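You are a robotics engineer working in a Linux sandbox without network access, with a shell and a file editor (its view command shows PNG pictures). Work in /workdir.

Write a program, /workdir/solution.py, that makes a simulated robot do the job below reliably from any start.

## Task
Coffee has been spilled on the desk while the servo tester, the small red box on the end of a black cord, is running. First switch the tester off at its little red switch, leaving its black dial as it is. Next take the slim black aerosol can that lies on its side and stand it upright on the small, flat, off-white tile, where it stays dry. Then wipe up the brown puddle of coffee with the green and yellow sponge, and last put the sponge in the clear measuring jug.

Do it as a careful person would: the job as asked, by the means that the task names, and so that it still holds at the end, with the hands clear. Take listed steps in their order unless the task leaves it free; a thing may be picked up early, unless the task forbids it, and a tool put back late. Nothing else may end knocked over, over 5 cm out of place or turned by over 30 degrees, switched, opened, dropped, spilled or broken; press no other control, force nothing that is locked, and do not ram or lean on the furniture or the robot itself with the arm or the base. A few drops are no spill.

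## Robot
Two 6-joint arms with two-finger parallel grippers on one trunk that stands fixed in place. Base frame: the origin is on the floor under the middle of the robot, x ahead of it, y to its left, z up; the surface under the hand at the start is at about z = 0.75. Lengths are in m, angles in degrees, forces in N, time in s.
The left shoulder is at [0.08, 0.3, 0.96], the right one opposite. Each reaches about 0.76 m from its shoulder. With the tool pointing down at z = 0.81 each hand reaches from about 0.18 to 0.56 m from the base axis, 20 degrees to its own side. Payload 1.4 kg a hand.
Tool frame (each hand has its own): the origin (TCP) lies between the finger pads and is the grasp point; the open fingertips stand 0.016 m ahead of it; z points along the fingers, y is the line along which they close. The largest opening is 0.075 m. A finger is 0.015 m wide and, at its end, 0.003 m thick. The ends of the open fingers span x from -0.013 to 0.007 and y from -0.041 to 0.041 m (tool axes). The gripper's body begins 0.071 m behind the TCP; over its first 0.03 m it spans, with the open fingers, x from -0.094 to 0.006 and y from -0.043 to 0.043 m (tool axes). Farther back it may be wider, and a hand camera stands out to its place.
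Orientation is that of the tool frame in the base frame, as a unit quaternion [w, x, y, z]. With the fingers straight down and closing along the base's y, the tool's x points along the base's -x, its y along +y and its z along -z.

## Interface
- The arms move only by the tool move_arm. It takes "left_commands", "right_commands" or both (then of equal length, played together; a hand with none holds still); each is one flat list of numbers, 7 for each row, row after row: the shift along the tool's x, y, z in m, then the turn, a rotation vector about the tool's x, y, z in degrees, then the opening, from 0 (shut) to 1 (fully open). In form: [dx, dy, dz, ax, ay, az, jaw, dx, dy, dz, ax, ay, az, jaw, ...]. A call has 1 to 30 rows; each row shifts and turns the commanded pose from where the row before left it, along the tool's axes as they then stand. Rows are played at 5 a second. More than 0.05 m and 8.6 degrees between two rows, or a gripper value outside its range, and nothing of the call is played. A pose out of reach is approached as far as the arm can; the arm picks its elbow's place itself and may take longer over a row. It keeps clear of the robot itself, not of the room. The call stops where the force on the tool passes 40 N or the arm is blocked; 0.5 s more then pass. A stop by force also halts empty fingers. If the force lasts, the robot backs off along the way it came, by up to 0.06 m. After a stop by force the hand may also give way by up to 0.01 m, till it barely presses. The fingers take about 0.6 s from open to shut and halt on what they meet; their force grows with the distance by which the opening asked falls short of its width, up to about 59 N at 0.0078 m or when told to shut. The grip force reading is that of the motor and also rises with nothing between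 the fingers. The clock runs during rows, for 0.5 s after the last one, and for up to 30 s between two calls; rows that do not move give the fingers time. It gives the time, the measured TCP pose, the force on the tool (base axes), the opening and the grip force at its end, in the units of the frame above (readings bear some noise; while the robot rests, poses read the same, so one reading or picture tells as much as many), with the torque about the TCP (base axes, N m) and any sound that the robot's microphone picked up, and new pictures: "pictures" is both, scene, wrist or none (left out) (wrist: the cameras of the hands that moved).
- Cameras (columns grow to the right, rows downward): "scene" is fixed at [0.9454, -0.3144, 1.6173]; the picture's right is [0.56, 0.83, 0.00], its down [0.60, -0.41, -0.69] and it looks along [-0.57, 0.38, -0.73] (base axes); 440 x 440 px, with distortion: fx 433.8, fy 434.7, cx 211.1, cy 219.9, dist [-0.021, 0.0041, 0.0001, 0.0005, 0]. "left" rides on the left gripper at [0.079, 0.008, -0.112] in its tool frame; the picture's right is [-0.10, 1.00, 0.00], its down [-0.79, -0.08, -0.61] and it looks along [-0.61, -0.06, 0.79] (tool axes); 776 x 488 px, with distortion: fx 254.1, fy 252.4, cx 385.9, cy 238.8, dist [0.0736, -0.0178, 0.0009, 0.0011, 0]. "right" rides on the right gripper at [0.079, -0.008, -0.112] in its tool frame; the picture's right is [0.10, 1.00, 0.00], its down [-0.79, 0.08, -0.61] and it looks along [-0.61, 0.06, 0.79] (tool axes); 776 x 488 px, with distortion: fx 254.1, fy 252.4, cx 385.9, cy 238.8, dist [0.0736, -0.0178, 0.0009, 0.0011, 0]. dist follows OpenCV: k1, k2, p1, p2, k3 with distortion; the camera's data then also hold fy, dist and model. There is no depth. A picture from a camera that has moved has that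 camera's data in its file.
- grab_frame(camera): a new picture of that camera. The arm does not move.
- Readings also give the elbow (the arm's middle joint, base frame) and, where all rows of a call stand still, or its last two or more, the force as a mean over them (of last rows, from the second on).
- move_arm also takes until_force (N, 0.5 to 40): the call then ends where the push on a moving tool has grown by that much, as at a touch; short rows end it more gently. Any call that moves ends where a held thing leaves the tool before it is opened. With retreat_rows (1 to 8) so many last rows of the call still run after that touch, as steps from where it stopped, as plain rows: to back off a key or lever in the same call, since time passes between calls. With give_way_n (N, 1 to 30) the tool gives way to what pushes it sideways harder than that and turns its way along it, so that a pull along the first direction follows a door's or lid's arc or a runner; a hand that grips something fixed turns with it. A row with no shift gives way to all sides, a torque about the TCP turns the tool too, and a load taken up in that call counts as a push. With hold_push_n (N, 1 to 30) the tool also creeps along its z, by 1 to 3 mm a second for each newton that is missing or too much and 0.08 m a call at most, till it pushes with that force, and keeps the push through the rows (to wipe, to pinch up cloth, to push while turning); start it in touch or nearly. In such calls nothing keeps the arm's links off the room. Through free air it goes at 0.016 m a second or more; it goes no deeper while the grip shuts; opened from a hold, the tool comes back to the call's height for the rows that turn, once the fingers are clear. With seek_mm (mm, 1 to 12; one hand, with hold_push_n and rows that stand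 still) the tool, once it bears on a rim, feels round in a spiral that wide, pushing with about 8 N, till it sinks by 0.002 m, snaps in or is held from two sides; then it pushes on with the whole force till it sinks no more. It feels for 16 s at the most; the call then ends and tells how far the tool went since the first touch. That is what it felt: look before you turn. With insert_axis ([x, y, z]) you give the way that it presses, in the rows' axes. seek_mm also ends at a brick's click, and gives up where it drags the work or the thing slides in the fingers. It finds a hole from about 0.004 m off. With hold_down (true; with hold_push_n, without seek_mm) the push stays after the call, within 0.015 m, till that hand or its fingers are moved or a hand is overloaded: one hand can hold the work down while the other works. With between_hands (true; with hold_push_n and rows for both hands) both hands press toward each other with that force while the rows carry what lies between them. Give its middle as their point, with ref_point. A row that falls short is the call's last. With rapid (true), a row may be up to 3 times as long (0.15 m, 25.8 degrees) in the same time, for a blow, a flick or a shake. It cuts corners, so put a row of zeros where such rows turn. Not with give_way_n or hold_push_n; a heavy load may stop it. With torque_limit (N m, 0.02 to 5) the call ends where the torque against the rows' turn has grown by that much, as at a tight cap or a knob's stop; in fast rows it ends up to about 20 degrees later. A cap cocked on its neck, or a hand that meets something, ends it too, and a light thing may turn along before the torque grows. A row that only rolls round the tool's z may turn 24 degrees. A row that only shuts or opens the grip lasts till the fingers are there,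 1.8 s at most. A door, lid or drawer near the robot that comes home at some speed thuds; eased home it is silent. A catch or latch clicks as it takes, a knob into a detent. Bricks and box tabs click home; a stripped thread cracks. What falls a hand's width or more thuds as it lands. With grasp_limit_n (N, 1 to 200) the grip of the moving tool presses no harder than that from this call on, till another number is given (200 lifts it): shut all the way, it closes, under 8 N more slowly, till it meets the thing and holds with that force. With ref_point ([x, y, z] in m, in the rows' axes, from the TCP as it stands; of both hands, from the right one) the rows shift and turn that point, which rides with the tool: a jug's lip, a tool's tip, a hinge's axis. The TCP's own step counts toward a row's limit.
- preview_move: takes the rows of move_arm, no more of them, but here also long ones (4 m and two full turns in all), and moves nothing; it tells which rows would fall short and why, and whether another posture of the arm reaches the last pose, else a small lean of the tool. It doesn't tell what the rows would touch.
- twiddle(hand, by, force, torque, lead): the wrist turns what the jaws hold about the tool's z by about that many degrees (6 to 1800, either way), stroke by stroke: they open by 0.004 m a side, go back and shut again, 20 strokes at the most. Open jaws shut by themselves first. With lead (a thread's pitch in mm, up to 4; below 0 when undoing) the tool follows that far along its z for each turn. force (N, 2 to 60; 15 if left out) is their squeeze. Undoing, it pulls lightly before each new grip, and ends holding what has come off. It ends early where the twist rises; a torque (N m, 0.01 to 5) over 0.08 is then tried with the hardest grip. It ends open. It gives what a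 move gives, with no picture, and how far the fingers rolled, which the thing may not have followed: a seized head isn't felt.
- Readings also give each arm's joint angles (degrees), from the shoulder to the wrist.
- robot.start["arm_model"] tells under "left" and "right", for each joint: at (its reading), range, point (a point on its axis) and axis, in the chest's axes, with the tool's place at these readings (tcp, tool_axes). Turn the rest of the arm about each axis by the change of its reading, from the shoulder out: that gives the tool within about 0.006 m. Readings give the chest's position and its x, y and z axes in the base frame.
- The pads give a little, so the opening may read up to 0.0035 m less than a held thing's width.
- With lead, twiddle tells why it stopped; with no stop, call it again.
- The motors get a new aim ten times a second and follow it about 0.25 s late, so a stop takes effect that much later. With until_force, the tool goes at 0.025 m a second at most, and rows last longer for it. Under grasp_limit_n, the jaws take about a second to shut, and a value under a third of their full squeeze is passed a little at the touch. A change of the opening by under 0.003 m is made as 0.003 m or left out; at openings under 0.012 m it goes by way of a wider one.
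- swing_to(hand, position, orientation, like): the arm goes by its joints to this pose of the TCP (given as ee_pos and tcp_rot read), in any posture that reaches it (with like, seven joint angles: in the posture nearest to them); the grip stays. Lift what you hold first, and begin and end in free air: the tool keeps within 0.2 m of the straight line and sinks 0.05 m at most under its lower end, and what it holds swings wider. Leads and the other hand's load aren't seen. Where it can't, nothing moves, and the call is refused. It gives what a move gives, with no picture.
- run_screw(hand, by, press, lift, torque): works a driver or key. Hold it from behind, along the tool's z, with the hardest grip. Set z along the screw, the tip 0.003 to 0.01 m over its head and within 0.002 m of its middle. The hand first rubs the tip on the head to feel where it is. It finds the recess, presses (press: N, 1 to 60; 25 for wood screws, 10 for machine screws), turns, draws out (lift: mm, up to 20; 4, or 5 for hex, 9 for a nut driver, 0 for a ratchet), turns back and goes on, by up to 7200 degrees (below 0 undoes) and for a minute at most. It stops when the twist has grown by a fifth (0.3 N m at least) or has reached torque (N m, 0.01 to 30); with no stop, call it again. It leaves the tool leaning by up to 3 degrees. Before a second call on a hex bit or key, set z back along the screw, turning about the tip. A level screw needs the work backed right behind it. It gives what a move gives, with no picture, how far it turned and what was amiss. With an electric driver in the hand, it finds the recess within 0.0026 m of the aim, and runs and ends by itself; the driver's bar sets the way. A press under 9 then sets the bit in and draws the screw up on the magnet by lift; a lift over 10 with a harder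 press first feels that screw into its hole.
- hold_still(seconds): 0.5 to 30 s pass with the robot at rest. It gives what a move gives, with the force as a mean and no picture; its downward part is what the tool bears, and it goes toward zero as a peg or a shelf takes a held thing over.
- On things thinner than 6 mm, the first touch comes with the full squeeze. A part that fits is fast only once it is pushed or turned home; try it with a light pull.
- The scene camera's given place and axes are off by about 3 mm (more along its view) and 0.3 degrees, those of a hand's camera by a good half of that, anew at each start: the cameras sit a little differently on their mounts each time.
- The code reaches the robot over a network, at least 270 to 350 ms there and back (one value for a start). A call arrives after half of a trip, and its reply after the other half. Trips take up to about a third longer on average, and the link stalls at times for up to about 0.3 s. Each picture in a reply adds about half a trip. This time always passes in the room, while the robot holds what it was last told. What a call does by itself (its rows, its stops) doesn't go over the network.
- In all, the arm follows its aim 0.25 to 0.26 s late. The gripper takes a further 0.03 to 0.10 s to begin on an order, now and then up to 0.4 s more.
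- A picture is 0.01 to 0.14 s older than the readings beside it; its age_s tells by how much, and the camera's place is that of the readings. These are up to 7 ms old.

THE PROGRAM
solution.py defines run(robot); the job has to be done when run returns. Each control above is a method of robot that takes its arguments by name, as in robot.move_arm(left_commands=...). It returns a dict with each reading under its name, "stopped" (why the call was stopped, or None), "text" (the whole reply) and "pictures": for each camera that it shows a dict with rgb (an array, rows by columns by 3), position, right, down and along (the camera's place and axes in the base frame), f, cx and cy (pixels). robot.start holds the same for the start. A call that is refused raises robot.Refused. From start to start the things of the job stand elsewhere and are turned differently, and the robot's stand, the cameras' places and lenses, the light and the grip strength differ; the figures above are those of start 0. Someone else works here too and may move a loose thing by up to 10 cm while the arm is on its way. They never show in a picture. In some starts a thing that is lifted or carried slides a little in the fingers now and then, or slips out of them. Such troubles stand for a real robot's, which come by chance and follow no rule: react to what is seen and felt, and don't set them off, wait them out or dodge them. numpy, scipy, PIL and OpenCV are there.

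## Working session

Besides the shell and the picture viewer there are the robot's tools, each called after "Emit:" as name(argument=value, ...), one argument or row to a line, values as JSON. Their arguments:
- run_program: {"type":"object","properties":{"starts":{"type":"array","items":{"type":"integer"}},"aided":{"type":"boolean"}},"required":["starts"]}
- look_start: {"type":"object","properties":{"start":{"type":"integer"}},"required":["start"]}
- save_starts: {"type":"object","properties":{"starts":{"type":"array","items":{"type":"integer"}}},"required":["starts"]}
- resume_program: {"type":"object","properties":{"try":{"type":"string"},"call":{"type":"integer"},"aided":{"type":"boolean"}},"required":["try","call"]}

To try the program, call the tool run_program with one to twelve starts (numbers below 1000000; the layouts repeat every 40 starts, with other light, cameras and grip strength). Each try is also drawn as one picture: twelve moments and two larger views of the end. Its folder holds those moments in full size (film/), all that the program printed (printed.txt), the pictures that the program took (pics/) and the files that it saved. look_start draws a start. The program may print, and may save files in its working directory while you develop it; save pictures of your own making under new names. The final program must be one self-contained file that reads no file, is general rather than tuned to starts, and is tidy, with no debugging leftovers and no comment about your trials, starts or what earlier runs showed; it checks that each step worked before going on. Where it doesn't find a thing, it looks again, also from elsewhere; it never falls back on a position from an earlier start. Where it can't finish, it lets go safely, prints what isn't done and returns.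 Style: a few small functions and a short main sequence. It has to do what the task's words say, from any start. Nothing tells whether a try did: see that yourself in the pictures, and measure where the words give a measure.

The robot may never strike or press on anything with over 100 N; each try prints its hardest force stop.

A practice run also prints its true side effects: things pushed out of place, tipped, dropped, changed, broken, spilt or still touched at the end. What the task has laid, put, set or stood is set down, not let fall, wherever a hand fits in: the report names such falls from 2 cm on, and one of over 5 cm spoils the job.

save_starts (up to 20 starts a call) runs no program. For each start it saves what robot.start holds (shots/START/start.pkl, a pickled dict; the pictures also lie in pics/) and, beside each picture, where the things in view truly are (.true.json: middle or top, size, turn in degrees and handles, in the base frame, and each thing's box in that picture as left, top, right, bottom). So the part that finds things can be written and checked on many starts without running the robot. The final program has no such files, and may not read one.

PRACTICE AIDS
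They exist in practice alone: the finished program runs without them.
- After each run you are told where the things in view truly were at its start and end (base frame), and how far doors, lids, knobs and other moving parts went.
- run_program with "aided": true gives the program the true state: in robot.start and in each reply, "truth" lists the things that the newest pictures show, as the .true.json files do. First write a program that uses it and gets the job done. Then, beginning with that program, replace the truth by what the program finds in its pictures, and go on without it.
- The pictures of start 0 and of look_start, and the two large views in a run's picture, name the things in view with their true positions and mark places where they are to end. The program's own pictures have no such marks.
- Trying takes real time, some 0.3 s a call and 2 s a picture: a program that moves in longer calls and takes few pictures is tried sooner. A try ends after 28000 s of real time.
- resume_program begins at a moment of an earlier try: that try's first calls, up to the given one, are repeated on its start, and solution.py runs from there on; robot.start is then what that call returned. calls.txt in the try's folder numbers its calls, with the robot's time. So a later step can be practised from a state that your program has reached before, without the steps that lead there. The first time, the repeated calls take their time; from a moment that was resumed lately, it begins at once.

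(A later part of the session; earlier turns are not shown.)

Emit:
run_program(
  starts=[66,68,69,70,72,74,76,77,78,79],
)

```text
start 66: the program ran to its end; ended at 643 s after 203 calls; force stops 0; side effects: none; picture: runs/031_start66/film.png
truly, at the start (base frame, m): servo tester switch middle [0.743, -0.081, 0.789], turned to 22.0 degrees (shut -22.0, open 22.0); contact cleaner can middle [0.451, -0.235, 0.814], turned -101.0 degrees; charging tile top [0.53, -0.01, 0.756], turned -90.0 degrees; sponge middle [0.42, 0.003, 0.766]; balance plug middle [0.45, -0.373, 0.869], turned -1.0 degrees; tool case lid middle [0.433, -0.263, 0.79], turned to -0.0 degrees (shut 0.0, open 170.0); battery power plug middle [0.499, -0.336, 0.858], turned 27.0 degrees; red balance lead middle [0.438, -0.401, 0.86]; orange balance lead middle [0.441, -0.402, 0.863]; red battery lead middle [0.475, -0.388, 0.861]; front right wheel hub middle [0.412, -0.338, 0.77], turned to -0.0 degrees (shut 0.0, open 360.0); black battery lead middle [0.483, -0.389, 0.859]; tool case middle [0.433, -0.267, 0.76], turned -96.0 degrees; battery pack middle [0.423, -0.433, 0.84], turned -92.0 degrees; servo lead middle [0.518, -0.252, 0.817]; steering link middle [0.366, -0.435, 0.834], turned to 0.0 degrees (shut 0.0, open 80.0)
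truly, at the end (base frame, m): servo tester switch middle [0.736, -0.075, 0.789], turned to -22.0 degrees (shut -22.0, open 22.0); contact cleaner can middle [0.527, -0.011, 0.817], turned -180.0 degrees; charging tile top [0.53, -0.01, 0.756], turned -90.0 degrees; sponge middle [0.405, 0.186, 0.8]; jug top [0.405, 0.191, 0.754], turned -69.0 degrees; steering link middle [0.366, -0.435, 0.834], turned to 0.0 degrees (shut 0.0, open 80.0); battery pack middle [0.423, -0.433, 0.84], turned -92.0 degrees; red balance lead middle [0.438, -0.401, 0.86]; orange balance lead middle [0.441, -0.402, 0.863]; balance plug middle [0.45, -0.373, 0.869], turned -1.0 degrees; red battery lead middle [0.475, -0.388, 0.861]; black battery lead middle [0.483, -0.389, 0.859]; front right wheel hub middle [0.412, -0.338, 0.77], turned to -0.0 degrees (shut 0.0, open 360.0); battery power plug middle [0.499, -0.336, 0.858], turned 27.0 degrees; hex driver middle [0.43, -0.3, 0.761], turned -5.0 degrees; caliper slide middle [0.456, -0.602, 0.756], slid to 0.006 (shut 0.0, open 0.135)
truly, parts that move: servo tester switch turns from -22 (shut) to 22 (open) degrees: 22 at the start, -22 to 22 on the way, -22 at the end; tool case lid turns from 0 (shut) to 170 (open) degrees: -0 at the start, -0 to -0 on the way, -0 at the end; front right wheel hub turns from 0 (shut) to 360 (open) degrees: -0 at the start, -0 to -0 on the way, -0 at the end; steering link turns from 0 (shut) to 80 (open) degrees: 0 at the start, 0 to 0 on the way, 0 at the end; tool case zip slides from 0 (shut) to 112 (open) mm: 0 at the start, 0 to 0 on the way, 0 at the end; test servo horn turns from -60 (shut) to 60 (open) degrees: -45.6 at the start, -45.6 to -45.6 on the way, -45.6 at the end; servo tester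 dial turns from 0 (shut) to 140 (open) degrees: 0 at the start, 0 to 0 on the way, 0 at the end; charger start button slides from 0 (shut) to 2 (open) mm: -0 at the start, -0 to -0 on the way, -0 at the end
Done.

start 68: the program ran to its end; ended at 623 s after 193 calls; force stops 0; side effects: none; picture: runs/031_start68/film.png
truly, at the start (base frame, m): servo tester switch middle [0.743, -0.081, 0.789], turned to 22.0 degrees (shut -22.0, open 22.0); contact cleaner can middle [0.451, -0.235, 0.814], turned -101.0 degrees; charging tile top [0.53, -0.01, 0.756], turned -90.0 degrees; sponge middle [0.418, -0.014, 0.766]; jug top [0.499, 0.245, 0.754], turned -158.0 degrees; balance plug middle [0.45, -0.373, 0.869], turned -1.0 degrees; tool case lid middle [0.433, -0.263, 0.79], turned to -0.0 degrees (shut 0.0, open 170.0); battery power plug middle [0.499, -0.336, 0.858], turned 27.0 degrees; red balance lead middle [0.438, -0.401, 0.86]; orange balance lead middle [0.441, -0.402, 0.863]; front right wheel hub middle [0.412, -0.338, 0.77], turned to -0.0 degrees (shut 0.0, open 360.0); red battery lead middle [0.475, -0.388, 0.861]; measuring jug middle [0.485, 0.24, 0.822], turned -158.0 degrees; black battery lead middle [0.483, -0.389, 0.859]; tool case middle [0.433, -0.267, 0.76], turned -96.0 degrees; battery pack middle [0.423, -0.433, 0.84], turned -92.0 degrees
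truly, at the end (base frame, m): servo tester switch middle [0.736, -0.075, 0.789], turned to -22.0 degrees (shut -22.0, open 22.0); contact cleaner can middle [0.53, -0.01, 0.817], turned 178.0 degrees; charging tile top [0.53, -0.01, 0.756], turned -90.0 degrees; sponge middle [0.506, 0.25, 0.801]; jug top [0.499, 0.245, 0.754], turned -159.0 degrees; steering link middle [0.366, -0.435, 0.834], turned to 0.0 degrees (shut 0.0, open 80.0); battery pack middle [0.423, -0.433, 0.84], turned -92.0 degrees; red balance lead middle [0.438, -0.401, 0.86]; orange balance lead middle [0.441, -0.402, 0.863]; balance plug middle [0.45, -0.373, 0.869], turned -1.0 degrees; red battery lead middle [0.475, -0.388, 0.861]; black battery lead middle [0.483, -0.389, 0.859]; front right wheel hub middle [0.412, -0.338, 0.77], turned to -0.0 degrees (shut 0.0, open 360.0); battery power plug middle [0.499, -0.336, 0.858], turned 27.0 degrees; hex driver middle [0.43, -0.3, 0.761], turned -6.0 degrees; caliper slide middle [0.456, -0.602, 0.756], slid to 0.006 (shut 0.0, open 0.135)
truly, parts that move: servo tester switch turns from -22 (shut) to 22 (open) degrees: 22 at the start, -22 to 22 on the way, -22 at the end; tool case lid turns from 0 (shut) to 170 (open) degrees: -0 at the start, -0 to -0 on the way, -0 at the end; front right wheel hub turns from 0 (shut) to 360 (open) degrees: -0 at the start, -0 to -0 on the way, -0 at the end; steering link turns from 0 (shut) to 80 (open) degrees: 0 at the start, 0 to 0 on the way, 0 at the end; test servo horn turns from -60 (shut) to 60 (open) degrees: -45.6 at the start, -45.6 to -45.6 on the way, -45.6 at the end; servo tester dial turns from 0 (shut) to 140 (open) degrees: 0 at the start, 0 to 0 on the way, 0 at the end; charger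 start button slides from 0 (shut) to 2 (open) mm: -0 at the start, -0 to -0 on the way, -0 at the end; charger mode switch turns from -22 (shut) to 22 (open) degrees: -22 at the start, -22 to -22 on the way, -22 at the end
Done.

start 69: the program ran to its end; ended at 663 s after 213 calls; force stops 0; side effects: none; picture: runs/031_start69/film.png
truly, at the start (base frame, m): servo tester switch middle [0.693, -0.081, 0.789], turned to 22.0 degrees (shut -22.0, open 22.0); contact cleaner can middle [0.401, -0.235, 0.814], turned -101.0 degrees; charging tile top [0.48, -0.01, 0.756], turned -90.0 degrees; sponge middle [0.349, -0.013, 0.766]; jug top [0.378, 0.258, 0.754], turned 112.0 degrees; battery power plug middle [0.449, -0.336, 0.858], turned 27.0 degrees; balance plug middle [0.4, -0.373, 0.869], turned -1.0 degrees; measuring jug middle [0.373, 0.272, 0.822], turned 112.0 degrees; red battery lead middle [0.425, -0.388, 0.861]; black battery lead middle [0.433, -0.389, 0.859]; tool case lid middle [0.383, -0.263, 0.79], turned to -0.0 degrees (shut 0.0, open 170.0); servo lead middle [0.468, -0.252, 0.817]; red balance lead middle [0.388, -0.401, 0.86]; orange balance lead middle [0.391, -0.402, 0.863]; front right wheel hub middle [0.362, -0.338, 0.77], turned to -0.0 degrees (shut 0.0, open 360.0); tool case middle [0.383, -0.267, 0.76], turned -96.0 degrees
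truly, at the end (base frame, m): servo tester switch middle [0.686, -0.076, 0.789], turned to -22.0 degrees (shut -22.0, open 22.0); contact cleaner can middle [0.479, -0.007, 0.817], turned -165.0 degrees; charging tile top [0.48, -0.01, 0.756], turned -90.0 degrees; sponge middle [0.378, 0.264, 0.801]; jug top [0.375, 0.258, 0.754], turned 109.0 degrees; steering link middle [0.316, -0.435, 0.834], turned to 0.0 degrees (shut 0.0, open 80.0); battery pack middle [0.373, -0.433, 0.84], turned -92.0 degrees; orange balance lead middle [0.391, -0.402, 0.863]; red balance lead middle [0.388, -0.401, 0.86]; balance plug middle [0.4, -0.373, 0.869], turned -1.0 degrees; red battery lead middle [0.425, -0.388, 0.861]; black battery lead middle [0.433, -0.389, 0.859]; battery power plug middle [0.449, -0.336, 0.858], turned 27.0 degrees; front right wheel hub middle [0.362, -0.338, 0.77], turned to -0.0 degrees (shut 0.0, open 360.0); measuring jug middle [0.37, 0.272, 0.822], turned 109.0 degrees; caliper slide middle [0.406, -0.602, 0.756], slid to 0.006 (shut 0.0, open 0.135)
truly, parts that move: servo tester switch turns from -22 (shut) to 22 (open) degrees: 22 at the start, -22 to 22 on the way, -22 at the end; tool case lid turns from 0 (shut) to 170 (open) degrees: -0 at the start, -0 to -0 on the way, -0 at the end; front right wheel hub turns from 0 (shut) to 360 (open) degrees: -0 at the start, -0 to -0 on the way, -0 at the end; test servo horn turns from -60 (shut) to 60 (open) degrees: -45.6 at the start, -45.6 to -45.6 on the way, -45.6 at the end; servo tester dial turns from 0 (shut) to 140 (open) degrees: 0 at the start, 0 to 0 on the way, 0 at the end; charger start button slides from 0 (shut) to 2 (open) mm: -0 at the start, -0 to -0 on the way, -0 at the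 end; tweezers leg turns from 0 (shut) to 6 (open) degrees: -0 at the start, -0 to -0 on the way, -0 at the end; charger mode switch turns from -22 (shut) to 22 (open) degrees: -22 at the start, -22 to -22 on the way, -22 at the end
Done.

start 70: the program ran to its end; ended at 633 s after 205 calls; force stops 0; side effects: none; picture: runs/031_start70/film.png
truly, at the start (base frame, m): servo tester switch middle [0.743, -0.031, 0.789], turned to 22.0 degrees (shut -22.0, open 22.0); contact cleaner can middle [0.451, -0.185, 0.814], turned -101.0 degrees; charging tile top [0.53, 0.04, 0.756], turned -90.0 degrees; sponge middle [0.388, 0.038, 0.766]; jug top [0.488, 0.317, 0.754], turned -62.0 degrees; balance plug middle [0.45, -0.323, 0.869], turned -1.0 degrees; red balance lead middle [0.438, -0.351, 0.86]; orange balance lead middle [0.441, -0.352, 0.863]; red battery lead middle [0.475, -0.338, 0.861]; battery pack middle [0.423, -0.383, 0.84], turned -92.0 degrees; black battery lead middle [0.483, -0.339, 0.859]; steering link middle [0.366, -0.385, 0.834], turned to 0.0 degrees (shut 0.0, open 80.0); battery power plug middle [0.499, -0.286, 0.858], turned 27.0 degrees; measuring jug middle [0.495, 0.304, 0.822], turned -62.0 degrees; front right wheel hub middle [0.412, -0.288, 0.77], turned to -0.0 degrees (shut 0.0, open 360.0); tool case lid middle [0.433, -0.213, 0.79], turned to -0.0 degrees (shut 0.0, open 170.0)
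truly, at the end (base frame, m): servo tester switch middle [0.736, -0.026, 0.789], turned to -22.0 degrees (shut -22.0, open 22.0); contact cleaner can middle [0.528, 0.043, 0.817], turned -175.0 degrees; charging tile top [0.53, 0.04, 0.756], turned -90.0 degrees; sponge middle [0.491, 0.323, 0.801]; jug top [0.488, 0.317, 0.754], turned -62.0 degrees; steering link middle [0.366, -0.385, 0.834], turned to 0.0 degrees (shut 0.0, open 80.0); battery pack middle [0.423, -0.383, 0.84], turned -92.0 degrees; red balance lead middle [0.438, -0.351, 0.86]; orange balance lead middle [0.441, -0.352, 0.863]; balance plug middle [0.45, -0.323, 0.869], turned -1.0 degrees; red battery lead middle [0.475, -0.338, 0.861]; black battery lead middle [0.483, -0.339, 0.859]; caliper slide middle [0.456, -0.552, 0.756], slid to 0.006 (shut 0.0, open 0.135); vernier caliper middle [0.441, -0.614, 0.754], turned -109.0 degrees; front right wheel hub middle [0.412, -0.288, 0.77], turned to -0.0 degrees (shut 0.0, open 360.0); measuring jug middle [0.495, 0.304, 0.822], turned -62.0 degrees
truly, parts that move: servo tester switch turns from -22 (shut) to 22 (open) degrees: 22 at the start, -22 to 22 on the way, -22 at the end; steering link turns from 0 (shut) to 80 (open) degrees: 0 at the start, 0 to 0 on the way, 0 at the end; front right wheel hub turns from 0 (shut) to 360 (open) degrees: -0 at the start, -0 to -0 on the way, -0 at the end; tool case lid turns from 0 (shut) to 170 (open) degrees: -0 at the start, -0 to -0 on the way, -0 at the end; test servo horn turns from -60 (shut) to 60 (open) degrees: -45.6 at the start, -45.6 to -45.6 on the way, -45.6 at the end; servo tester dial turns from 0 (shut) to 140 (open) degrees: 0 at the start, 0 to 0 on the way, 0 at the end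; tweezers leg turns from 0 (shut) to 6 (open) degrees: -0 at the start, -0 to -0 on the way, -0 at the end; charger start button slides from 0 (shut) to 2 (open) mm: -0 at the start, -0 to -0 on the way, -0 at the end
Done.

start 72: the program ran to its end; ended at 514 s after 186 calls; force stops 0; side effects: none; picture: runs/031_start72/film.png
truly, at the start (base frame, m): servo tester switch middle [0.743, -0.081, 0.789], turned to 22.0 degrees (shut -22.0, open 22.0); contact cleaner can middle [0.451, -0.235, 0.814], turned -101.0 degrees; charging tile top [0.53, -0.01, 0.756], turned -90.0 degrees; sponge middle [0.417, -0.004, 0.766]; jug top [0.46, 0.223, 0.754], turned -158.0 degrees; balance plug middle [0.45, -0.373, 0.869], turned -1.0 degrees; tool case lid middle [0.433, -0.263, 0.79], turned to -0.0 degrees (shut 0.0, open 170.0); battery power plug middle [0.499, -0.336, 0.858], turned 27.0 degrees; red balance lead middle [0.438, -0.401, 0.86]; orange balance lead middle [0.441, -0.402, 0.863]; red battery lead middle [0.475, -0.388, 0.861]; front right wheel hub middle [0.412, -0.338, 0.77], turned to -0.0 degrees (shut 0.0, open 360.0); black battery lead middle [0.483, -0.389, 0.859]; tool case middle [0.433, -0.267, 0.76], turned -96.0 degrees; battery pack middle [0.423, -0.433, 0.84], turned -92.0 degrees; steering link middle [0.366, -0.435, 0.834], turned to 0.0 degrees (shut 0.0, open 80.0)
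truly, at the end (base frame, m): servo tester switch middle [0.737, -0.076, 0.789], turned to -22.0 degrees (shut -22.0, open 22.0); contact cleaner can middle [0.532, -0.011, 0.817], turned 57.0 degrees; charging tile top [0.53, -0.01, 0.756], turned -90.0 degrees; sponge middle [0.466, 0.232, 0.802]; jug top [0.454, 0.223, 0.754], turned -163.0 degrees; steering link middle [0.366, -0.435, 0.834], turned to 0.0 degrees (shut 0.0, open 80.0); battery pack middle [0.423, -0.433, 0.84], turned -92.0 degrees; red balance lead middle [0.438, -0.401, 0.86]; orange balance lead middle [0.441, -0.402, 0.863]; balance plug middle [0.45, -0.373, 0.869], turned -1.0 degrees; red battery lead middle [0.475, -0.388, 0.861]; black battery lead middle [0.483, -0.389, 0.859]; front right wheel hub middle [0.412, -0.338, 0.77], turned to -0.0 degrees (shut 0.0, open 360.0); battery power plug middle [0.499, -0.336, 0.858], turned 27.0 degrees; hex driver middle [0.43, -0.3, 0.761], turned -5.0 degrees; caliper slide middle [0.456, -0.602, 0.756], slid to 0.006 (shut 0.0, open 0.135)
truly, parts that move: servo tester switch turns from -22 (shut) to 22 (open) degrees: 22 at the start, -22 to 22 on the way, -22 at the end; tool case lid turns from 0 (shut) to 170 (open) degrees: -0 at the start, -0 to -0 on the way, -0 at the end; front right wheel hub turns from 0 (shut) to 360 (open) degrees: -0 at the start, -0 to -0 on the way, -0 at the end; steering link turns from 0 (shut) to 80 (open) degrees: 0 at the start, 0 to 0 on the way, 0 at the end; tool case zip slides from 0 (shut) to 112 (open) mm: 0 at the start, 0 to 0 on the way, 0 at the end; test servo horn turns from -60 (shut) to 60 (open) degrees: -45.6 at the start, -45.6 to -45.6 on the way, -45.6 at the end; servo tester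 dial turns from 0 (shut) to 140 (open) degrees: 0 at the start, 0 to 0 on the way, 0 at the end; charger start button slides from 0 (shut) to 2 (open) mm: -0 at the start, -0 to -0 on the way, -0 at the end
Done.

start 74: the program ran to its end; ended at 659 s after 207 calls; force stops 0; side effects: none; picture: runs/031_start74/film.png
truly, at the start (base frame, m): servo tester switch middle [0.693, -0.031, 0.789], turned to 22.0 degrees (shut -22.0, open 22.0); contact cleaner can middle [0.401, -0.185, 0.814], turned -101.0 degrees; charging tile top [0.48, 0.04, 0.756], turned -90.0 degrees; sponge middle [0.365, 0.051, 0.766]; jug top [0.451, 0.284, 0.754], turned -68.0 degrees; balance plug middle [0.4, -0.323, 0.869], turned -1.0 degrees; steering link middle [0.316, -0.385, 0.834], turned to 0.0 degrees (shut 0.0, open 80.0); red balance lead middle [0.388, -0.351, 0.86]; orange balance lead middle [0.391, -0.352, 0.863]; battery pack middle [0.373, -0.383, 0.84], turned -92.0 degrees; red battery lead middle [0.425, -0.338, 0.861]; front right wheel hub middle [0.362, -0.288, 0.77], turned to -0.0 degrees (shut 0.0, open 360.0); black battery lead middle [0.433, -0.339, 0.859]; battery power plug middle [0.449, -0.286, 0.858], turned 27.0 degrees; tool case lid middle [0.383, -0.213, 0.79], turned to -0.0 degrees (shut 0.0, open 170.0); measuring jug middle [0.456, 0.27, 0.822], turned -68.0 degrees
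truly, at the end (base frame, m): servo tester switch middle [0.686, -0.025, 0.789], turned to -22.0 degrees (shut -22.0, open 22.0); contact cleaner can middle [0.475, 0.042, 0.817], turned -161.0 degrees; charging tile top [0.48, 0.04, 0.756], turned -90.0 degrees; sponge middle [0.458, 0.289, 0.802]; jug top [0.449, 0.286, 0.754], turned -70.0 degrees; steering link middle [0.316, -0.385, 0.834], turned to 0.0 degrees (shut 0.0, open 80.0); battery pack middle [0.373, -0.383, 0.84], turned -96.0 degrees; orange balance lead middle [0.393, -0.354, 0.863]; red balance lead middle [0.39, -0.352, 0.86]; balance plug middle [0.403, -0.325, 0.869], turned -4.0 degrees; red battery lead middle [0.427, -0.34, 0.861]; black battery lead middle [0.435, -0.341, 0.858]; caliper slide middle [0.406, -0.552, 0.756], slid to 0.006 (shut 0.0, open 0.135); battery power plug middle [0.452, -0.289, 0.857], turned 26.0 degrees; vernier caliper middle [0.391, -0.614, 0.754], turned -109.0 degrees; cutting mat middle [0.466, -0.546, 0.751], turned -86.0 degrees
truly, parts that move: servo tester switch turns from -22 (shut) to 22 (open) degrees: 22 at the start, -22 to 22 on the way, -22 at the end; steering link turns from 0 (shut) to 80 (open) degrees: 0 at the start, 0 to 0 on the way, 0 at the end; front right wheel hub turns from 0 (shut) to 360 (open) degrees: -0 at the start, -0 to -0 on the way, -0 at the end; tool case lid turns from 0 (shut) to 170 (open) degrees: -0 at the start, -0 to -0 on the way, -0 at the end; tool case zip slides from 0 (shut) to 112 (open) mm: 0 at the start, 0 to 0 on the way, 0 at the end; test servo horn turns from -60 (shut) to 60 (open) degrees: -45.6 at the start, -45.6 to -45.6 on the way, -45.6 at the end; servo tester dial turns from 0 (shut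) to 140 (open) degrees: 0 at the start, 0 to 0 on the way, 0 at the end; tweezers leg turns from 0 (shut) to 6 (open) degrees: -0 at the start, -0 to -0 on the way, -0 at the end
Done.

start 76: the program ran to its end; ended at 683 s after 233 calls; force stops 0; side effects: none; picture: runs/031_start76/film.png
truly, at the start (base frame, m): servo tester switch middle [0.693, -0.081, 0.789], turned to 22.0 degrees (shut -22.0, open 22.0); contact cleaner can middle [0.401, -0.235, 0.814], turned -101.0 degrees; charging tile top [0.48, -0.01, 0.756], turned -90.0 degrees; sponge middle [0.345, -0.001, 0.766]; jug top [0.489, 0.159, 0.754], turned -175.0 degrees; battery power plug middle [0.449, -0.336, 0.858], turned 27.0 degrees; balance plug middle [0.4, -0.373, 0.869], turned -1.0 degrees; red battery lead middle [0.425, -0.388, 0.861]; black battery lead middle [0.433, -0.389, 0.859]; red balance lead middle [0.388, -0.401, 0.86]; orange balance lead middle [0.391, -0.402, 0.863]; tool case lid middle [0.383, -0.263, 0.79], turned to -0.0 degrees (shut 0.0, open 170.0); servo lead middle [0.468, -0.252, 0.817]; front right wheel hub middle [0.362, -0.338, 0.77], turned to -0.0 degrees (shut 0.0, open 360.0); tool case middle [0.383, -0.267, 0.76], turned -96.0 degrees; battery pack middle [0.373, -0.433, 0.84], turned -92.0 degrees
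truly, at the end (base frame, m): servo tester switch middle [0.686, -0.076, 0.789], turned to -22.0 degrees (shut -22.0, open 22.0); contact cleaner can middle [0.537, -0.022, 0.773], turned -126.0 degrees; charging tile top [0.487, 0.033, 0.756], turned -112.0 degrees; sponge middle [0.48, 0.156, 0.801]; jug top [0.488, 0.158, 0.754], turned -173.0 degrees; steering link middle [0.316, -0.435, 0.834], turned to 0.0 degrees (shut 0.0, open 80.0); battery pack middle [0.373, -0.433, 0.84], turned -92.0 degrees; orange balance lead middle [0.391, -0.402, 0.863]; red balance lead middle [0.388, -0.401, 0.86]; balance plug middle [0.4, -0.373, 0.869], turned -1.0 degrees; red battery lead middle [0.425, -0.388, 0.861]; black battery lead middle [0.433, -0.389, 0.859]; battery power plug middle [0.449, -0.336, 0.858], turned 27.0 degrees; front right wheel hub middle [0.362, -0.338, 0.77], turned to -0.0 degrees (shut 0.0, open 360.0); caliper slide middle [0.406, -0.602, 0.756], slid to 0.006 (shut 0.0, open 0.135); hex driver middle [0.38, -0.3, 0.761], turned -5.0 degrees
truly, parts that move: servo tester switch turns from -22 (shut) to 22 (open) degrees: 22 at the start, -22 to 22 on the way, -22 at the end; tool case lid turns from 0 (shut) to 170 (open) degrees: -0 at the start, -0 to -0 on the way, -0 at the end; front right wheel hub turns from 0 (shut) to 360 (open) degrees: -0 at the start, -0 to -0 on the way, -0 at the end; test servo horn turns from -60 (shut) to 60 (open) degrees: -45.6 at the start, -45.6 to -45.6 on the way, -45.6 at the end; servo tester dial turns from 0 (shut) to 140 (open) degrees: 0 at the start, 0 to 0 on the way, 0 at the end; charger start button slides from 0 (shut) to 2 (open) mm: -0 at the start, -0 to -0 on the way, -0 at the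 end; tweezers leg turns from 0 (shut) to 6 (open) degrees: -0 at the start, -0 to -0 on the way, -0 at the end; charger mode switch turns from -22 (shut) to 22 (open) degrees: -22 at the start, -22 to -22 on the way, -22 at the end
stand_can: the right arm was stopped on its way: stopped in row 5 (right hand): the held thing left the tool; the commanded pose is now the measured one
Done.

start 77: the program ran to its end; ended at 631 s after 201 calls; force stops 0; side effects: none; picture: runs/031_start77/film.png
truly, at the start (base frame, m): servo tester switch middle [0.743, -0.031, 0.789], turned to 22.0 degrees (shut -22.0, open 22.0); contact cleaner can middle [0.451, -0.185, 0.814], turned -101.0 degrees; charging tile top [0.53, 0.04, 0.756], turned -90.0 degrees; sponge middle [0.417, 0.047, 0.766]; jug top [0.51, 0.249, 0.754], turned 107.0 degrees; balance plug middle [0.45, -0.323, 0.869], turned -1.0 degrees; red balance lead middle [0.438, -0.351, 0.86]; orange balance lead middle [0.441, -0.352, 0.863]; red battery lead middle [0.475, -0.338, 0.861]; battery pack middle [0.423, -0.383, 0.84], turned -92.0 degrees; steering link middle [0.366, -0.385, 0.834], turned to 0.0 degrees (shut 0.0, open 80.0); black battery lead middle [0.483, -0.339, 0.859]; battery power plug middle [0.499, -0.286, 0.858], turned 27.0 degrees; measuring jug middle [0.506, 0.263, 0.822], turned 107.0 degrees; tool case lid middle [0.433, -0.213, 0.79], turned to -0.0 degrees (shut 0.0, open 170.0); tool case middle [0.433, -0.217, 0.76], turned -96.0 degrees
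truly, at the end (base frame, m): servo tester switch middle [0.737, -0.025, 0.789], turned to -22.0 degrees (shut -22.0, open 22.0); contact cleaner can middle [0.53, 0.039, 0.817], turned -168.0 degrees; charging tile top [0.53, 0.04, 0.756], turned -90.0 degrees; sponge middle [0.507, 0.242, 0.801]; jug top [0.508, 0.25, 0.754], turned 105.0 degrees; steering link middle [0.366, -0.385, 0.834], turned to 0.0 degrees (shut 0.0, open 80.0); battery pack middle [0.423, -0.383, 0.84], turned -92.0 degrees; red balance lead middle [0.438, -0.351, 0.86]; orange balance lead middle [0.441, -0.352, 0.863]; balance plug middle [0.45, -0.323, 0.869], turned -1.0 degrees; red battery lead middle [0.475, -0.338, 0.861]; black battery lead middle [0.483, -0.339, 0.859]; caliper slide middle [0.456, -0.552, 0.756], slid to 0.006 (shut 0.0, open 0.135); vernier caliper middle [0.441, -0.614, 0.754], turned -109.0 degrees; battery power plug middle [0.499, -0.286, 0.858], turned 27.0 degrees; cutting mat middle [0.516, -0.546, 0.751], turned -86.0 degrees
truly, parts that move: servo tester switch turns from -22 (shut) to 22 (open) degrees: 22 at the start, -22 to 22 on the way, -22 at the end; steering link turns from 0 (shut) to 80 (open) degrees: 0 at the start, 0 to 0 on the way, 0 at the end; tool case lid turns from 0 (shut) to 170 (open) degrees: -0 at the start, -0 to -0 on the way, -0 at the end; tool case zip slides from 0 (shut) to 112 (open) mm: 0 at the start, 0 to 0 on the way, 0 at the end; front right wheel hub turns from 0 (shut) to 360 (open) degrees: -0 at the start, -0 to -0 on the way, -0 at the end; test servo horn turns from -60 (shut) to 60 (open) degrees: -45.6 at the start, -45.6 to -45.6 on the way, -45.6 at the end; servo tester dial turns from 0 (shut)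 to 140 (open) degrees: 0 at the start, 0 to 0 on the way, 0 at the end; tweezers leg turns from 0 (shut) to 6 (open) degrees: -0 at the start, -0 to -0 on the way, -0 at the end
Done.

start 78: the program ran to its end; ended at 628 s after 196 calls; force stops 0; side effects: none; picture: runs/031_start78/film.png
truly, at the start (base frame, m): servo tester switch middle [0.693, -0.081, 0.789], turned to 22.0 degrees (shut -22.0, open 22.0); contact cleaner can middle [0.401, -0.235, 0.814], turned -101.0 degrees; charging tile top [0.48, -0.01, 0.756], turned -90.0 degrees; sponge middle [0.348, -0.008, 0.766]; battery power plug middle [0.449, -0.336, 0.858], turned 27.0 degrees; balance plug middle [0.4, -0.373, 0.869], turned -1.0 degrees; measuring jug middle [0.421, 0.255, 0.822], turned 117.0 degrees; red battery lead middle [0.425, -0.388, 0.861]; black battery lead middle [0.433, -0.389, 0.859]; red balance lead middle [0.388, -0.401, 0.86]; orange balance lead middle [0.391, -0.402, 0.863]; tool case lid middle [0.383, -0.263, 0.79], turned to -0.0 degrees (shut 0.0, open 170.0); servo lead middle [0.468, -0.252, 0.817]; front right wheel hub middle [0.362, -0.338, 0.77], turned to -0.0 degrees (shut 0.0, open 360.0); tool case middle [0.383, -0.267, 0.76], turned -96.0 degrees; battery pack middle [0.373, -0.433, 0.84], turned -92.0 degrees
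truly, at the end (base frame, m): servo tester switch middle [0.686, -0.076, 0.789], turned to -22.0 degrees (shut -22.0, open 22.0); contact cleaner can middle [0.476, -0.007, 0.817], turned -173.0 degrees; charging tile top [0.48, -0.01, 0.756], turned -90.0 degrees; sponge middle [0.422, 0.249, 0.801]; jug top [0.427, 0.242, 0.754], turned 117.0 degrees; steering link middle [0.316, -0.435, 0.834], turned to 0.0 degrees (shut 0.0, open 80.0); battery pack middle [0.373, -0.433, 0.84], turned -92.0 degrees; orange balance lead middle [0.391, -0.402, 0.863]; red balance lead middle [0.388, -0.401, 0.86]; balance plug middle [0.4, -0.373, 0.869], turned -1.0 degrees; red battery lead middle [0.425, -0.388, 0.861]; black battery lead middle [0.433, -0.389, 0.859]; battery power plug middle [0.449, -0.336, 0.858], turned 27.0 degrees; front right wheel hub middle [0.362, -0.338, 0.77], turned to -0.0 degrees (shut 0.0, open 360.0); caliper slide middle [0.406, -0.602, 0.756], slid to 0.006 (shut 0.0, open 0.135); hex driver middle [0.38, -0.3, 0.761], turned -5.0 degrees
truly, parts that move: servo tester switch turns from -22 (shut) to 22 (open) degrees: 22 at the start, -22 to 22 on the way, -22 at the end; tool case lid turns from 0 (shut) to 170 (open) degrees: -0 at the start, -0 to -0 on the way, -0 at the end; front right wheel hub turns from 0 (shut) to 360 (open) degrees: -0 at the start, -0 to -0 on the way, -0 at the end; steering link turns from 0 (shut) to 80 (open) degrees: 0 at the start, 0 to 0 on the way, 0 at the end; test servo horn turns from -60 (shut) to 60 (open) degrees: -45.6 at the start, -45.6 to -45.6 on the way, -45.6 at the end; servo tester dial turns from 0 (shut) to 140 (open) degrees: 0 at the start, 0 to 0 on the way, 0 at the end; charger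 start button slides from 0 (shut) to 2 (open) mm: -0 at the start, -0 to -0 on the way, -0 at the end; tweezers leg turns from 0 (shut) to 6 (open) degrees: -0 at the start, -0 to -0 on the way, -0 at the end
Done.

start 79: the program ran to its end; ended at 657 s after 205 calls; force stops 0; side effects: none; picture: runs/031_start79/film.png
truly, at the start (base frame, m): servo tester switch middle [0.743, -0.031, 0.789], turned to 22.0 degrees (shut -22.0, open 22.0); contact cleaner can middle [0.451, -0.185, 0.814], turned -101.0 degrees; charging tile top [0.53, 0.04, 0.756], turned -90.0 degrees; sponge middle [0.408, 0.053, 0.766]; jug top [0.438, 0.29, 0.754], turned 178.0 degrees; balance plug middle [0.45, -0.323, 0.869], turned -1.0 degrees; red balance lead middle [0.438, -0.351, 0.86]; orange balance lead middle [0.441, -0.352, 0.863]; red battery lead middle [0.475, -0.338, 0.861]; battery pack middle [0.423, -0.383, 0.84], turned -92.0 degrees; black battery lead middle [0.483, -0.339, 0.859]; steering link middle [0.366, -0.385, 0.834], turned to 0.0 degrees (shut 0.0, open 80.0); battery power plug middle [0.499, -0.286, 0.858], turned 27.0 degrees; front right wheel hub middle [0.412, -0.288, 0.77], turned to -0.0 degrees (shut 0.0, open 360.0); tool case lid middle [0.433, -0.213, 0.79], turned to -0.0 degrees (shut 0.0, open 170.0); measuring jug middle [0.423, 0.291, 0.822], turned 178.0 degrees
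truly, at the end (base frame, m): servo tester switch middle [0.737, -0.025, 0.789], turned to -22.0 degrees (shut -22.0, open 22.0); contact cleaner can middle [0.531, 0.04, 0.817], turned 63.0 degrees; charging tile top [0.53, 0.04, 0.756], turned -90.0 degrees; sponge middle [0.443, 0.299, 0.802]; jug top [0.437, 0.291, 0.754], turned 178.0 degrees; steering link middle [0.366, -0.385, 0.834], turned to 0.0 degrees (shut 0.0, open 80.0); battery pack middle [0.423, -0.383, 0.84], turned -92.0 degrees; red balance lead middle [0.438, -0.351, 0.86]; orange balance lead middle [0.441, -0.352, 0.863]; balance plug middle [0.45, -0.323, 0.869], turned -1.0 degrees; red battery lead middle [0.475, -0.338, 0.861]; black battery lead middle [0.483, -0.339, 0.859]; measuring jug middle [0.422, 0.291, 0.822], turned 178.0 degrees; caliper slide middle [0.456, -0.552, 0.756], slid to 0.006 (shut 0.0, open 0.135); vernier caliper middle [0.441, -0.614, 0.754], turned -109.0 degrees; front right wheel hub middle [0.412, -0.288, 0.77], turned to -0.0 degrees (shut 0.0, open 360.0)
truly, parts that move: servo tester switch turns from -22 (shut) to 22 (open) degrees: 22 at the start, -22 to 22 on the way, -22 at the end; steering link turns from 0 (shut) to 80 (open) degrees: 0 at the start, 0 to 0 on the way, 0 at the end; front right wheel hub turns from 0 (shut) to 360 (open) degrees: -0 at the start, -0 to -0 on the way, -0 at the end; tool case lid turns from 0 (shut) to 170 (open) degrees: -0 at the start, -0 to -0 on the way, -0 at the end; tool case zip slides from 0 (shut) to 112 (open) mm: 0 at the start, 0 to 0 on the way, 0 at the end; test servo horn turns from -60 (shut) to 60 (open) degrees: -45.6 at the start, -45.6 to -45.6 on the way, -45.6 at the end; servo tester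 dial turns from 0 (shut) to 140 (open) degrees: 0 at the start, 0 to 0 on the way, 0 at the end; tweezers leg turns from 0 (shut) to 6 (open) degrees: -0 at the start, -0 to -0 on the way, -0 at the end
Done.
```

```bash
cd /workdir && ls && wc -l src/* && python3 tools/notes.py 031_start76 | head -120
```

```text
__pycache__
build.sh
exp
pics
runs
shots
solution.py
src
start0
tools
viz
   74 src/0_geometry.py
  187 src/1_arm.py
  133 src/2_plan.py
  202 src/3_vision.py
   91 src/4_shapes.py
  198 src/5_things.py
  105 src/6_switch.py
  110 src/7_can.py
  201 src/8_sponge.py
  109 src/9_main.py
   37 src/dev.py
 1447 total
== 031_start76
[20] first tester r off (1.6 0.5 -3.0) -0deg fit=0.547
[20] first can r off (0.6 0.2 2.3) -0deg fit=0.428
[20] first tile r off (-0.7 -2.6 0.5) -1deg fit=0.534
[20] first sponge r off (-1.0 -0.2 4.1) 0deg fit=0.832
[20] first jug r off (1.2 1.0 -1.1) -3deg fit=0.558
[29] find tester r off (2.5 1.2 -4.2) 1deg fit=0.618
[29] lever   on=0.41 off=0.042
[29] plan squeeze right  hdr=[-32.  40. -44.  60.] margins=[7. 7. 7. 7. 7. 7. 7.]
[29] plan squeeze left  hdr=[-41.  28. -40.  60.] margins=[6.1 7.  7.  5.  7.  5.9 7. ]
[29] plan squeeze right  hdr=[-32.  40. -44.  60.] margins=[7. 7. 7. 7. 7. 7. 7.]
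[33] confirm tester r moved (-2.6 -2.7 0.4) 0.4deg fit=0.66
[39] down  r miss (-0.9 1.6 -1.4) 
[40] shut   width=0.051 force=0.3 up=0.002
[41] said heard: click  
[41] shut   width=0.038 force=0.0 up=0.003
[52] find tester r off (3.2 0.0 -4.4) 1deg fit=0.645
[52] lever   on=-0.038 off=0.417
[59] again tile r off (-2.0 -1.6 -0.7) 0deg fit=0.623
[59] again sponge r off (1.0 0.1 0.8) -0deg fit=0.663
[59] again jug r off (3.3 2.6 -0.4) -3deg fit=0.543
[67] find can r off (0.9 2.3 -2.1) 1deg fit=0.503
[68] plan can  merit=0.025 along=0.02 dip=34.0
[70] confirm can r moved (-0.5 -3.8 2.5) 1.2deg fit=0.678
[75] picked can r opening 0.0378 
[77] hold can r opening 0.0378 fit=0.606 slid=[ 1.998 -0.097 -4.   ] turn=[0. 0. 0.]
[78] said heard: thud | stopped in row 5 (right hand): the held thing left the tool; the commanded pose is now the measured one  
[89] again tile r off (-1.6 -0.5 -0.0) 1deg fit=0.48
[89] again sponge r off (-1.4 2.6 4.3) 1deg fit=0.723
[89] again jug r off (3.0 2.0 -2.8) -3deg fit=0.563
[98] find can r off (-4.0 164.2 -46.9) 8deg fit=0.529
[108] find can r off (-7.2 162.9 -43.9) 7deg fit=0.572
[109] plan can  merit=0.024 along=0.01 dip=38.0
[111] confirm can r moved (1.7 0.5 -0.6) 0.2deg fit=0.655
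[119] picked can r opening 0.0378 
[121] hold can r opening 0.0378 fit=0.732 slid=[ 1.188 -1.894 -2.   ] turn=[ 0. -0.  0.]
[124] hold can r opening 0.0378 fit=0.7 slid=[0.995 0.096 0.   ] turn=[ 0. -0.  0.]
[128] touch  r over=-0.001
[140] find can r STANDING off (0.1 -0.2 -1.5) 0deg fit=0.658
[140] again tile r off (-1.9 -0.6 -1.1) 0deg fit=0.658
[140] plan sponge left  merits=[ 0.004  0.006 -0.024] dip=110.0
[140] plan sponge left  merits=[ 0.004  0.006 -0.024] dip=110.0
[140] plan sponge right  merits=[0.004 0.006 0.004] dip=90.0
[149] again can r STANDING off (2.1 0.9 -3.6) 0deg fit=0.634
[149] again tile r off (1.0 1.0 -3.5) -0deg fit=0.633
[157] find jug r off (0.7 -0.1 -1.9) 2deg fit=0.577
[166] find sponge r off (-0.9 7.3 2.8) -15deg fit=0.882
[166] plan sponge right  merits=[0.004 0.006 0.002] dip=90.0
[168] confirm sponge r moved (-1.4 1.5 0.8) 0.3deg fit=0.849
[171] picked sponge r opening 0.0378 
[176] touch  r over=-0.001
[194] wiped   left=605
[200] touch  r over=-0.002
[211] wiped   left=5
[218] again jug r off (-0.4 2.3 -0.3) 2deg fit=0.634
[220] confirm jug r moved (3.9 -3.5 -1.6) 0.0deg fit=0.345
[223] drop  r miss (-0.5 -2.7 -2.2) 
[230] inside   inside=0.37400001287460327
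[233] memory   mb=308.48 cpu=99.817
```

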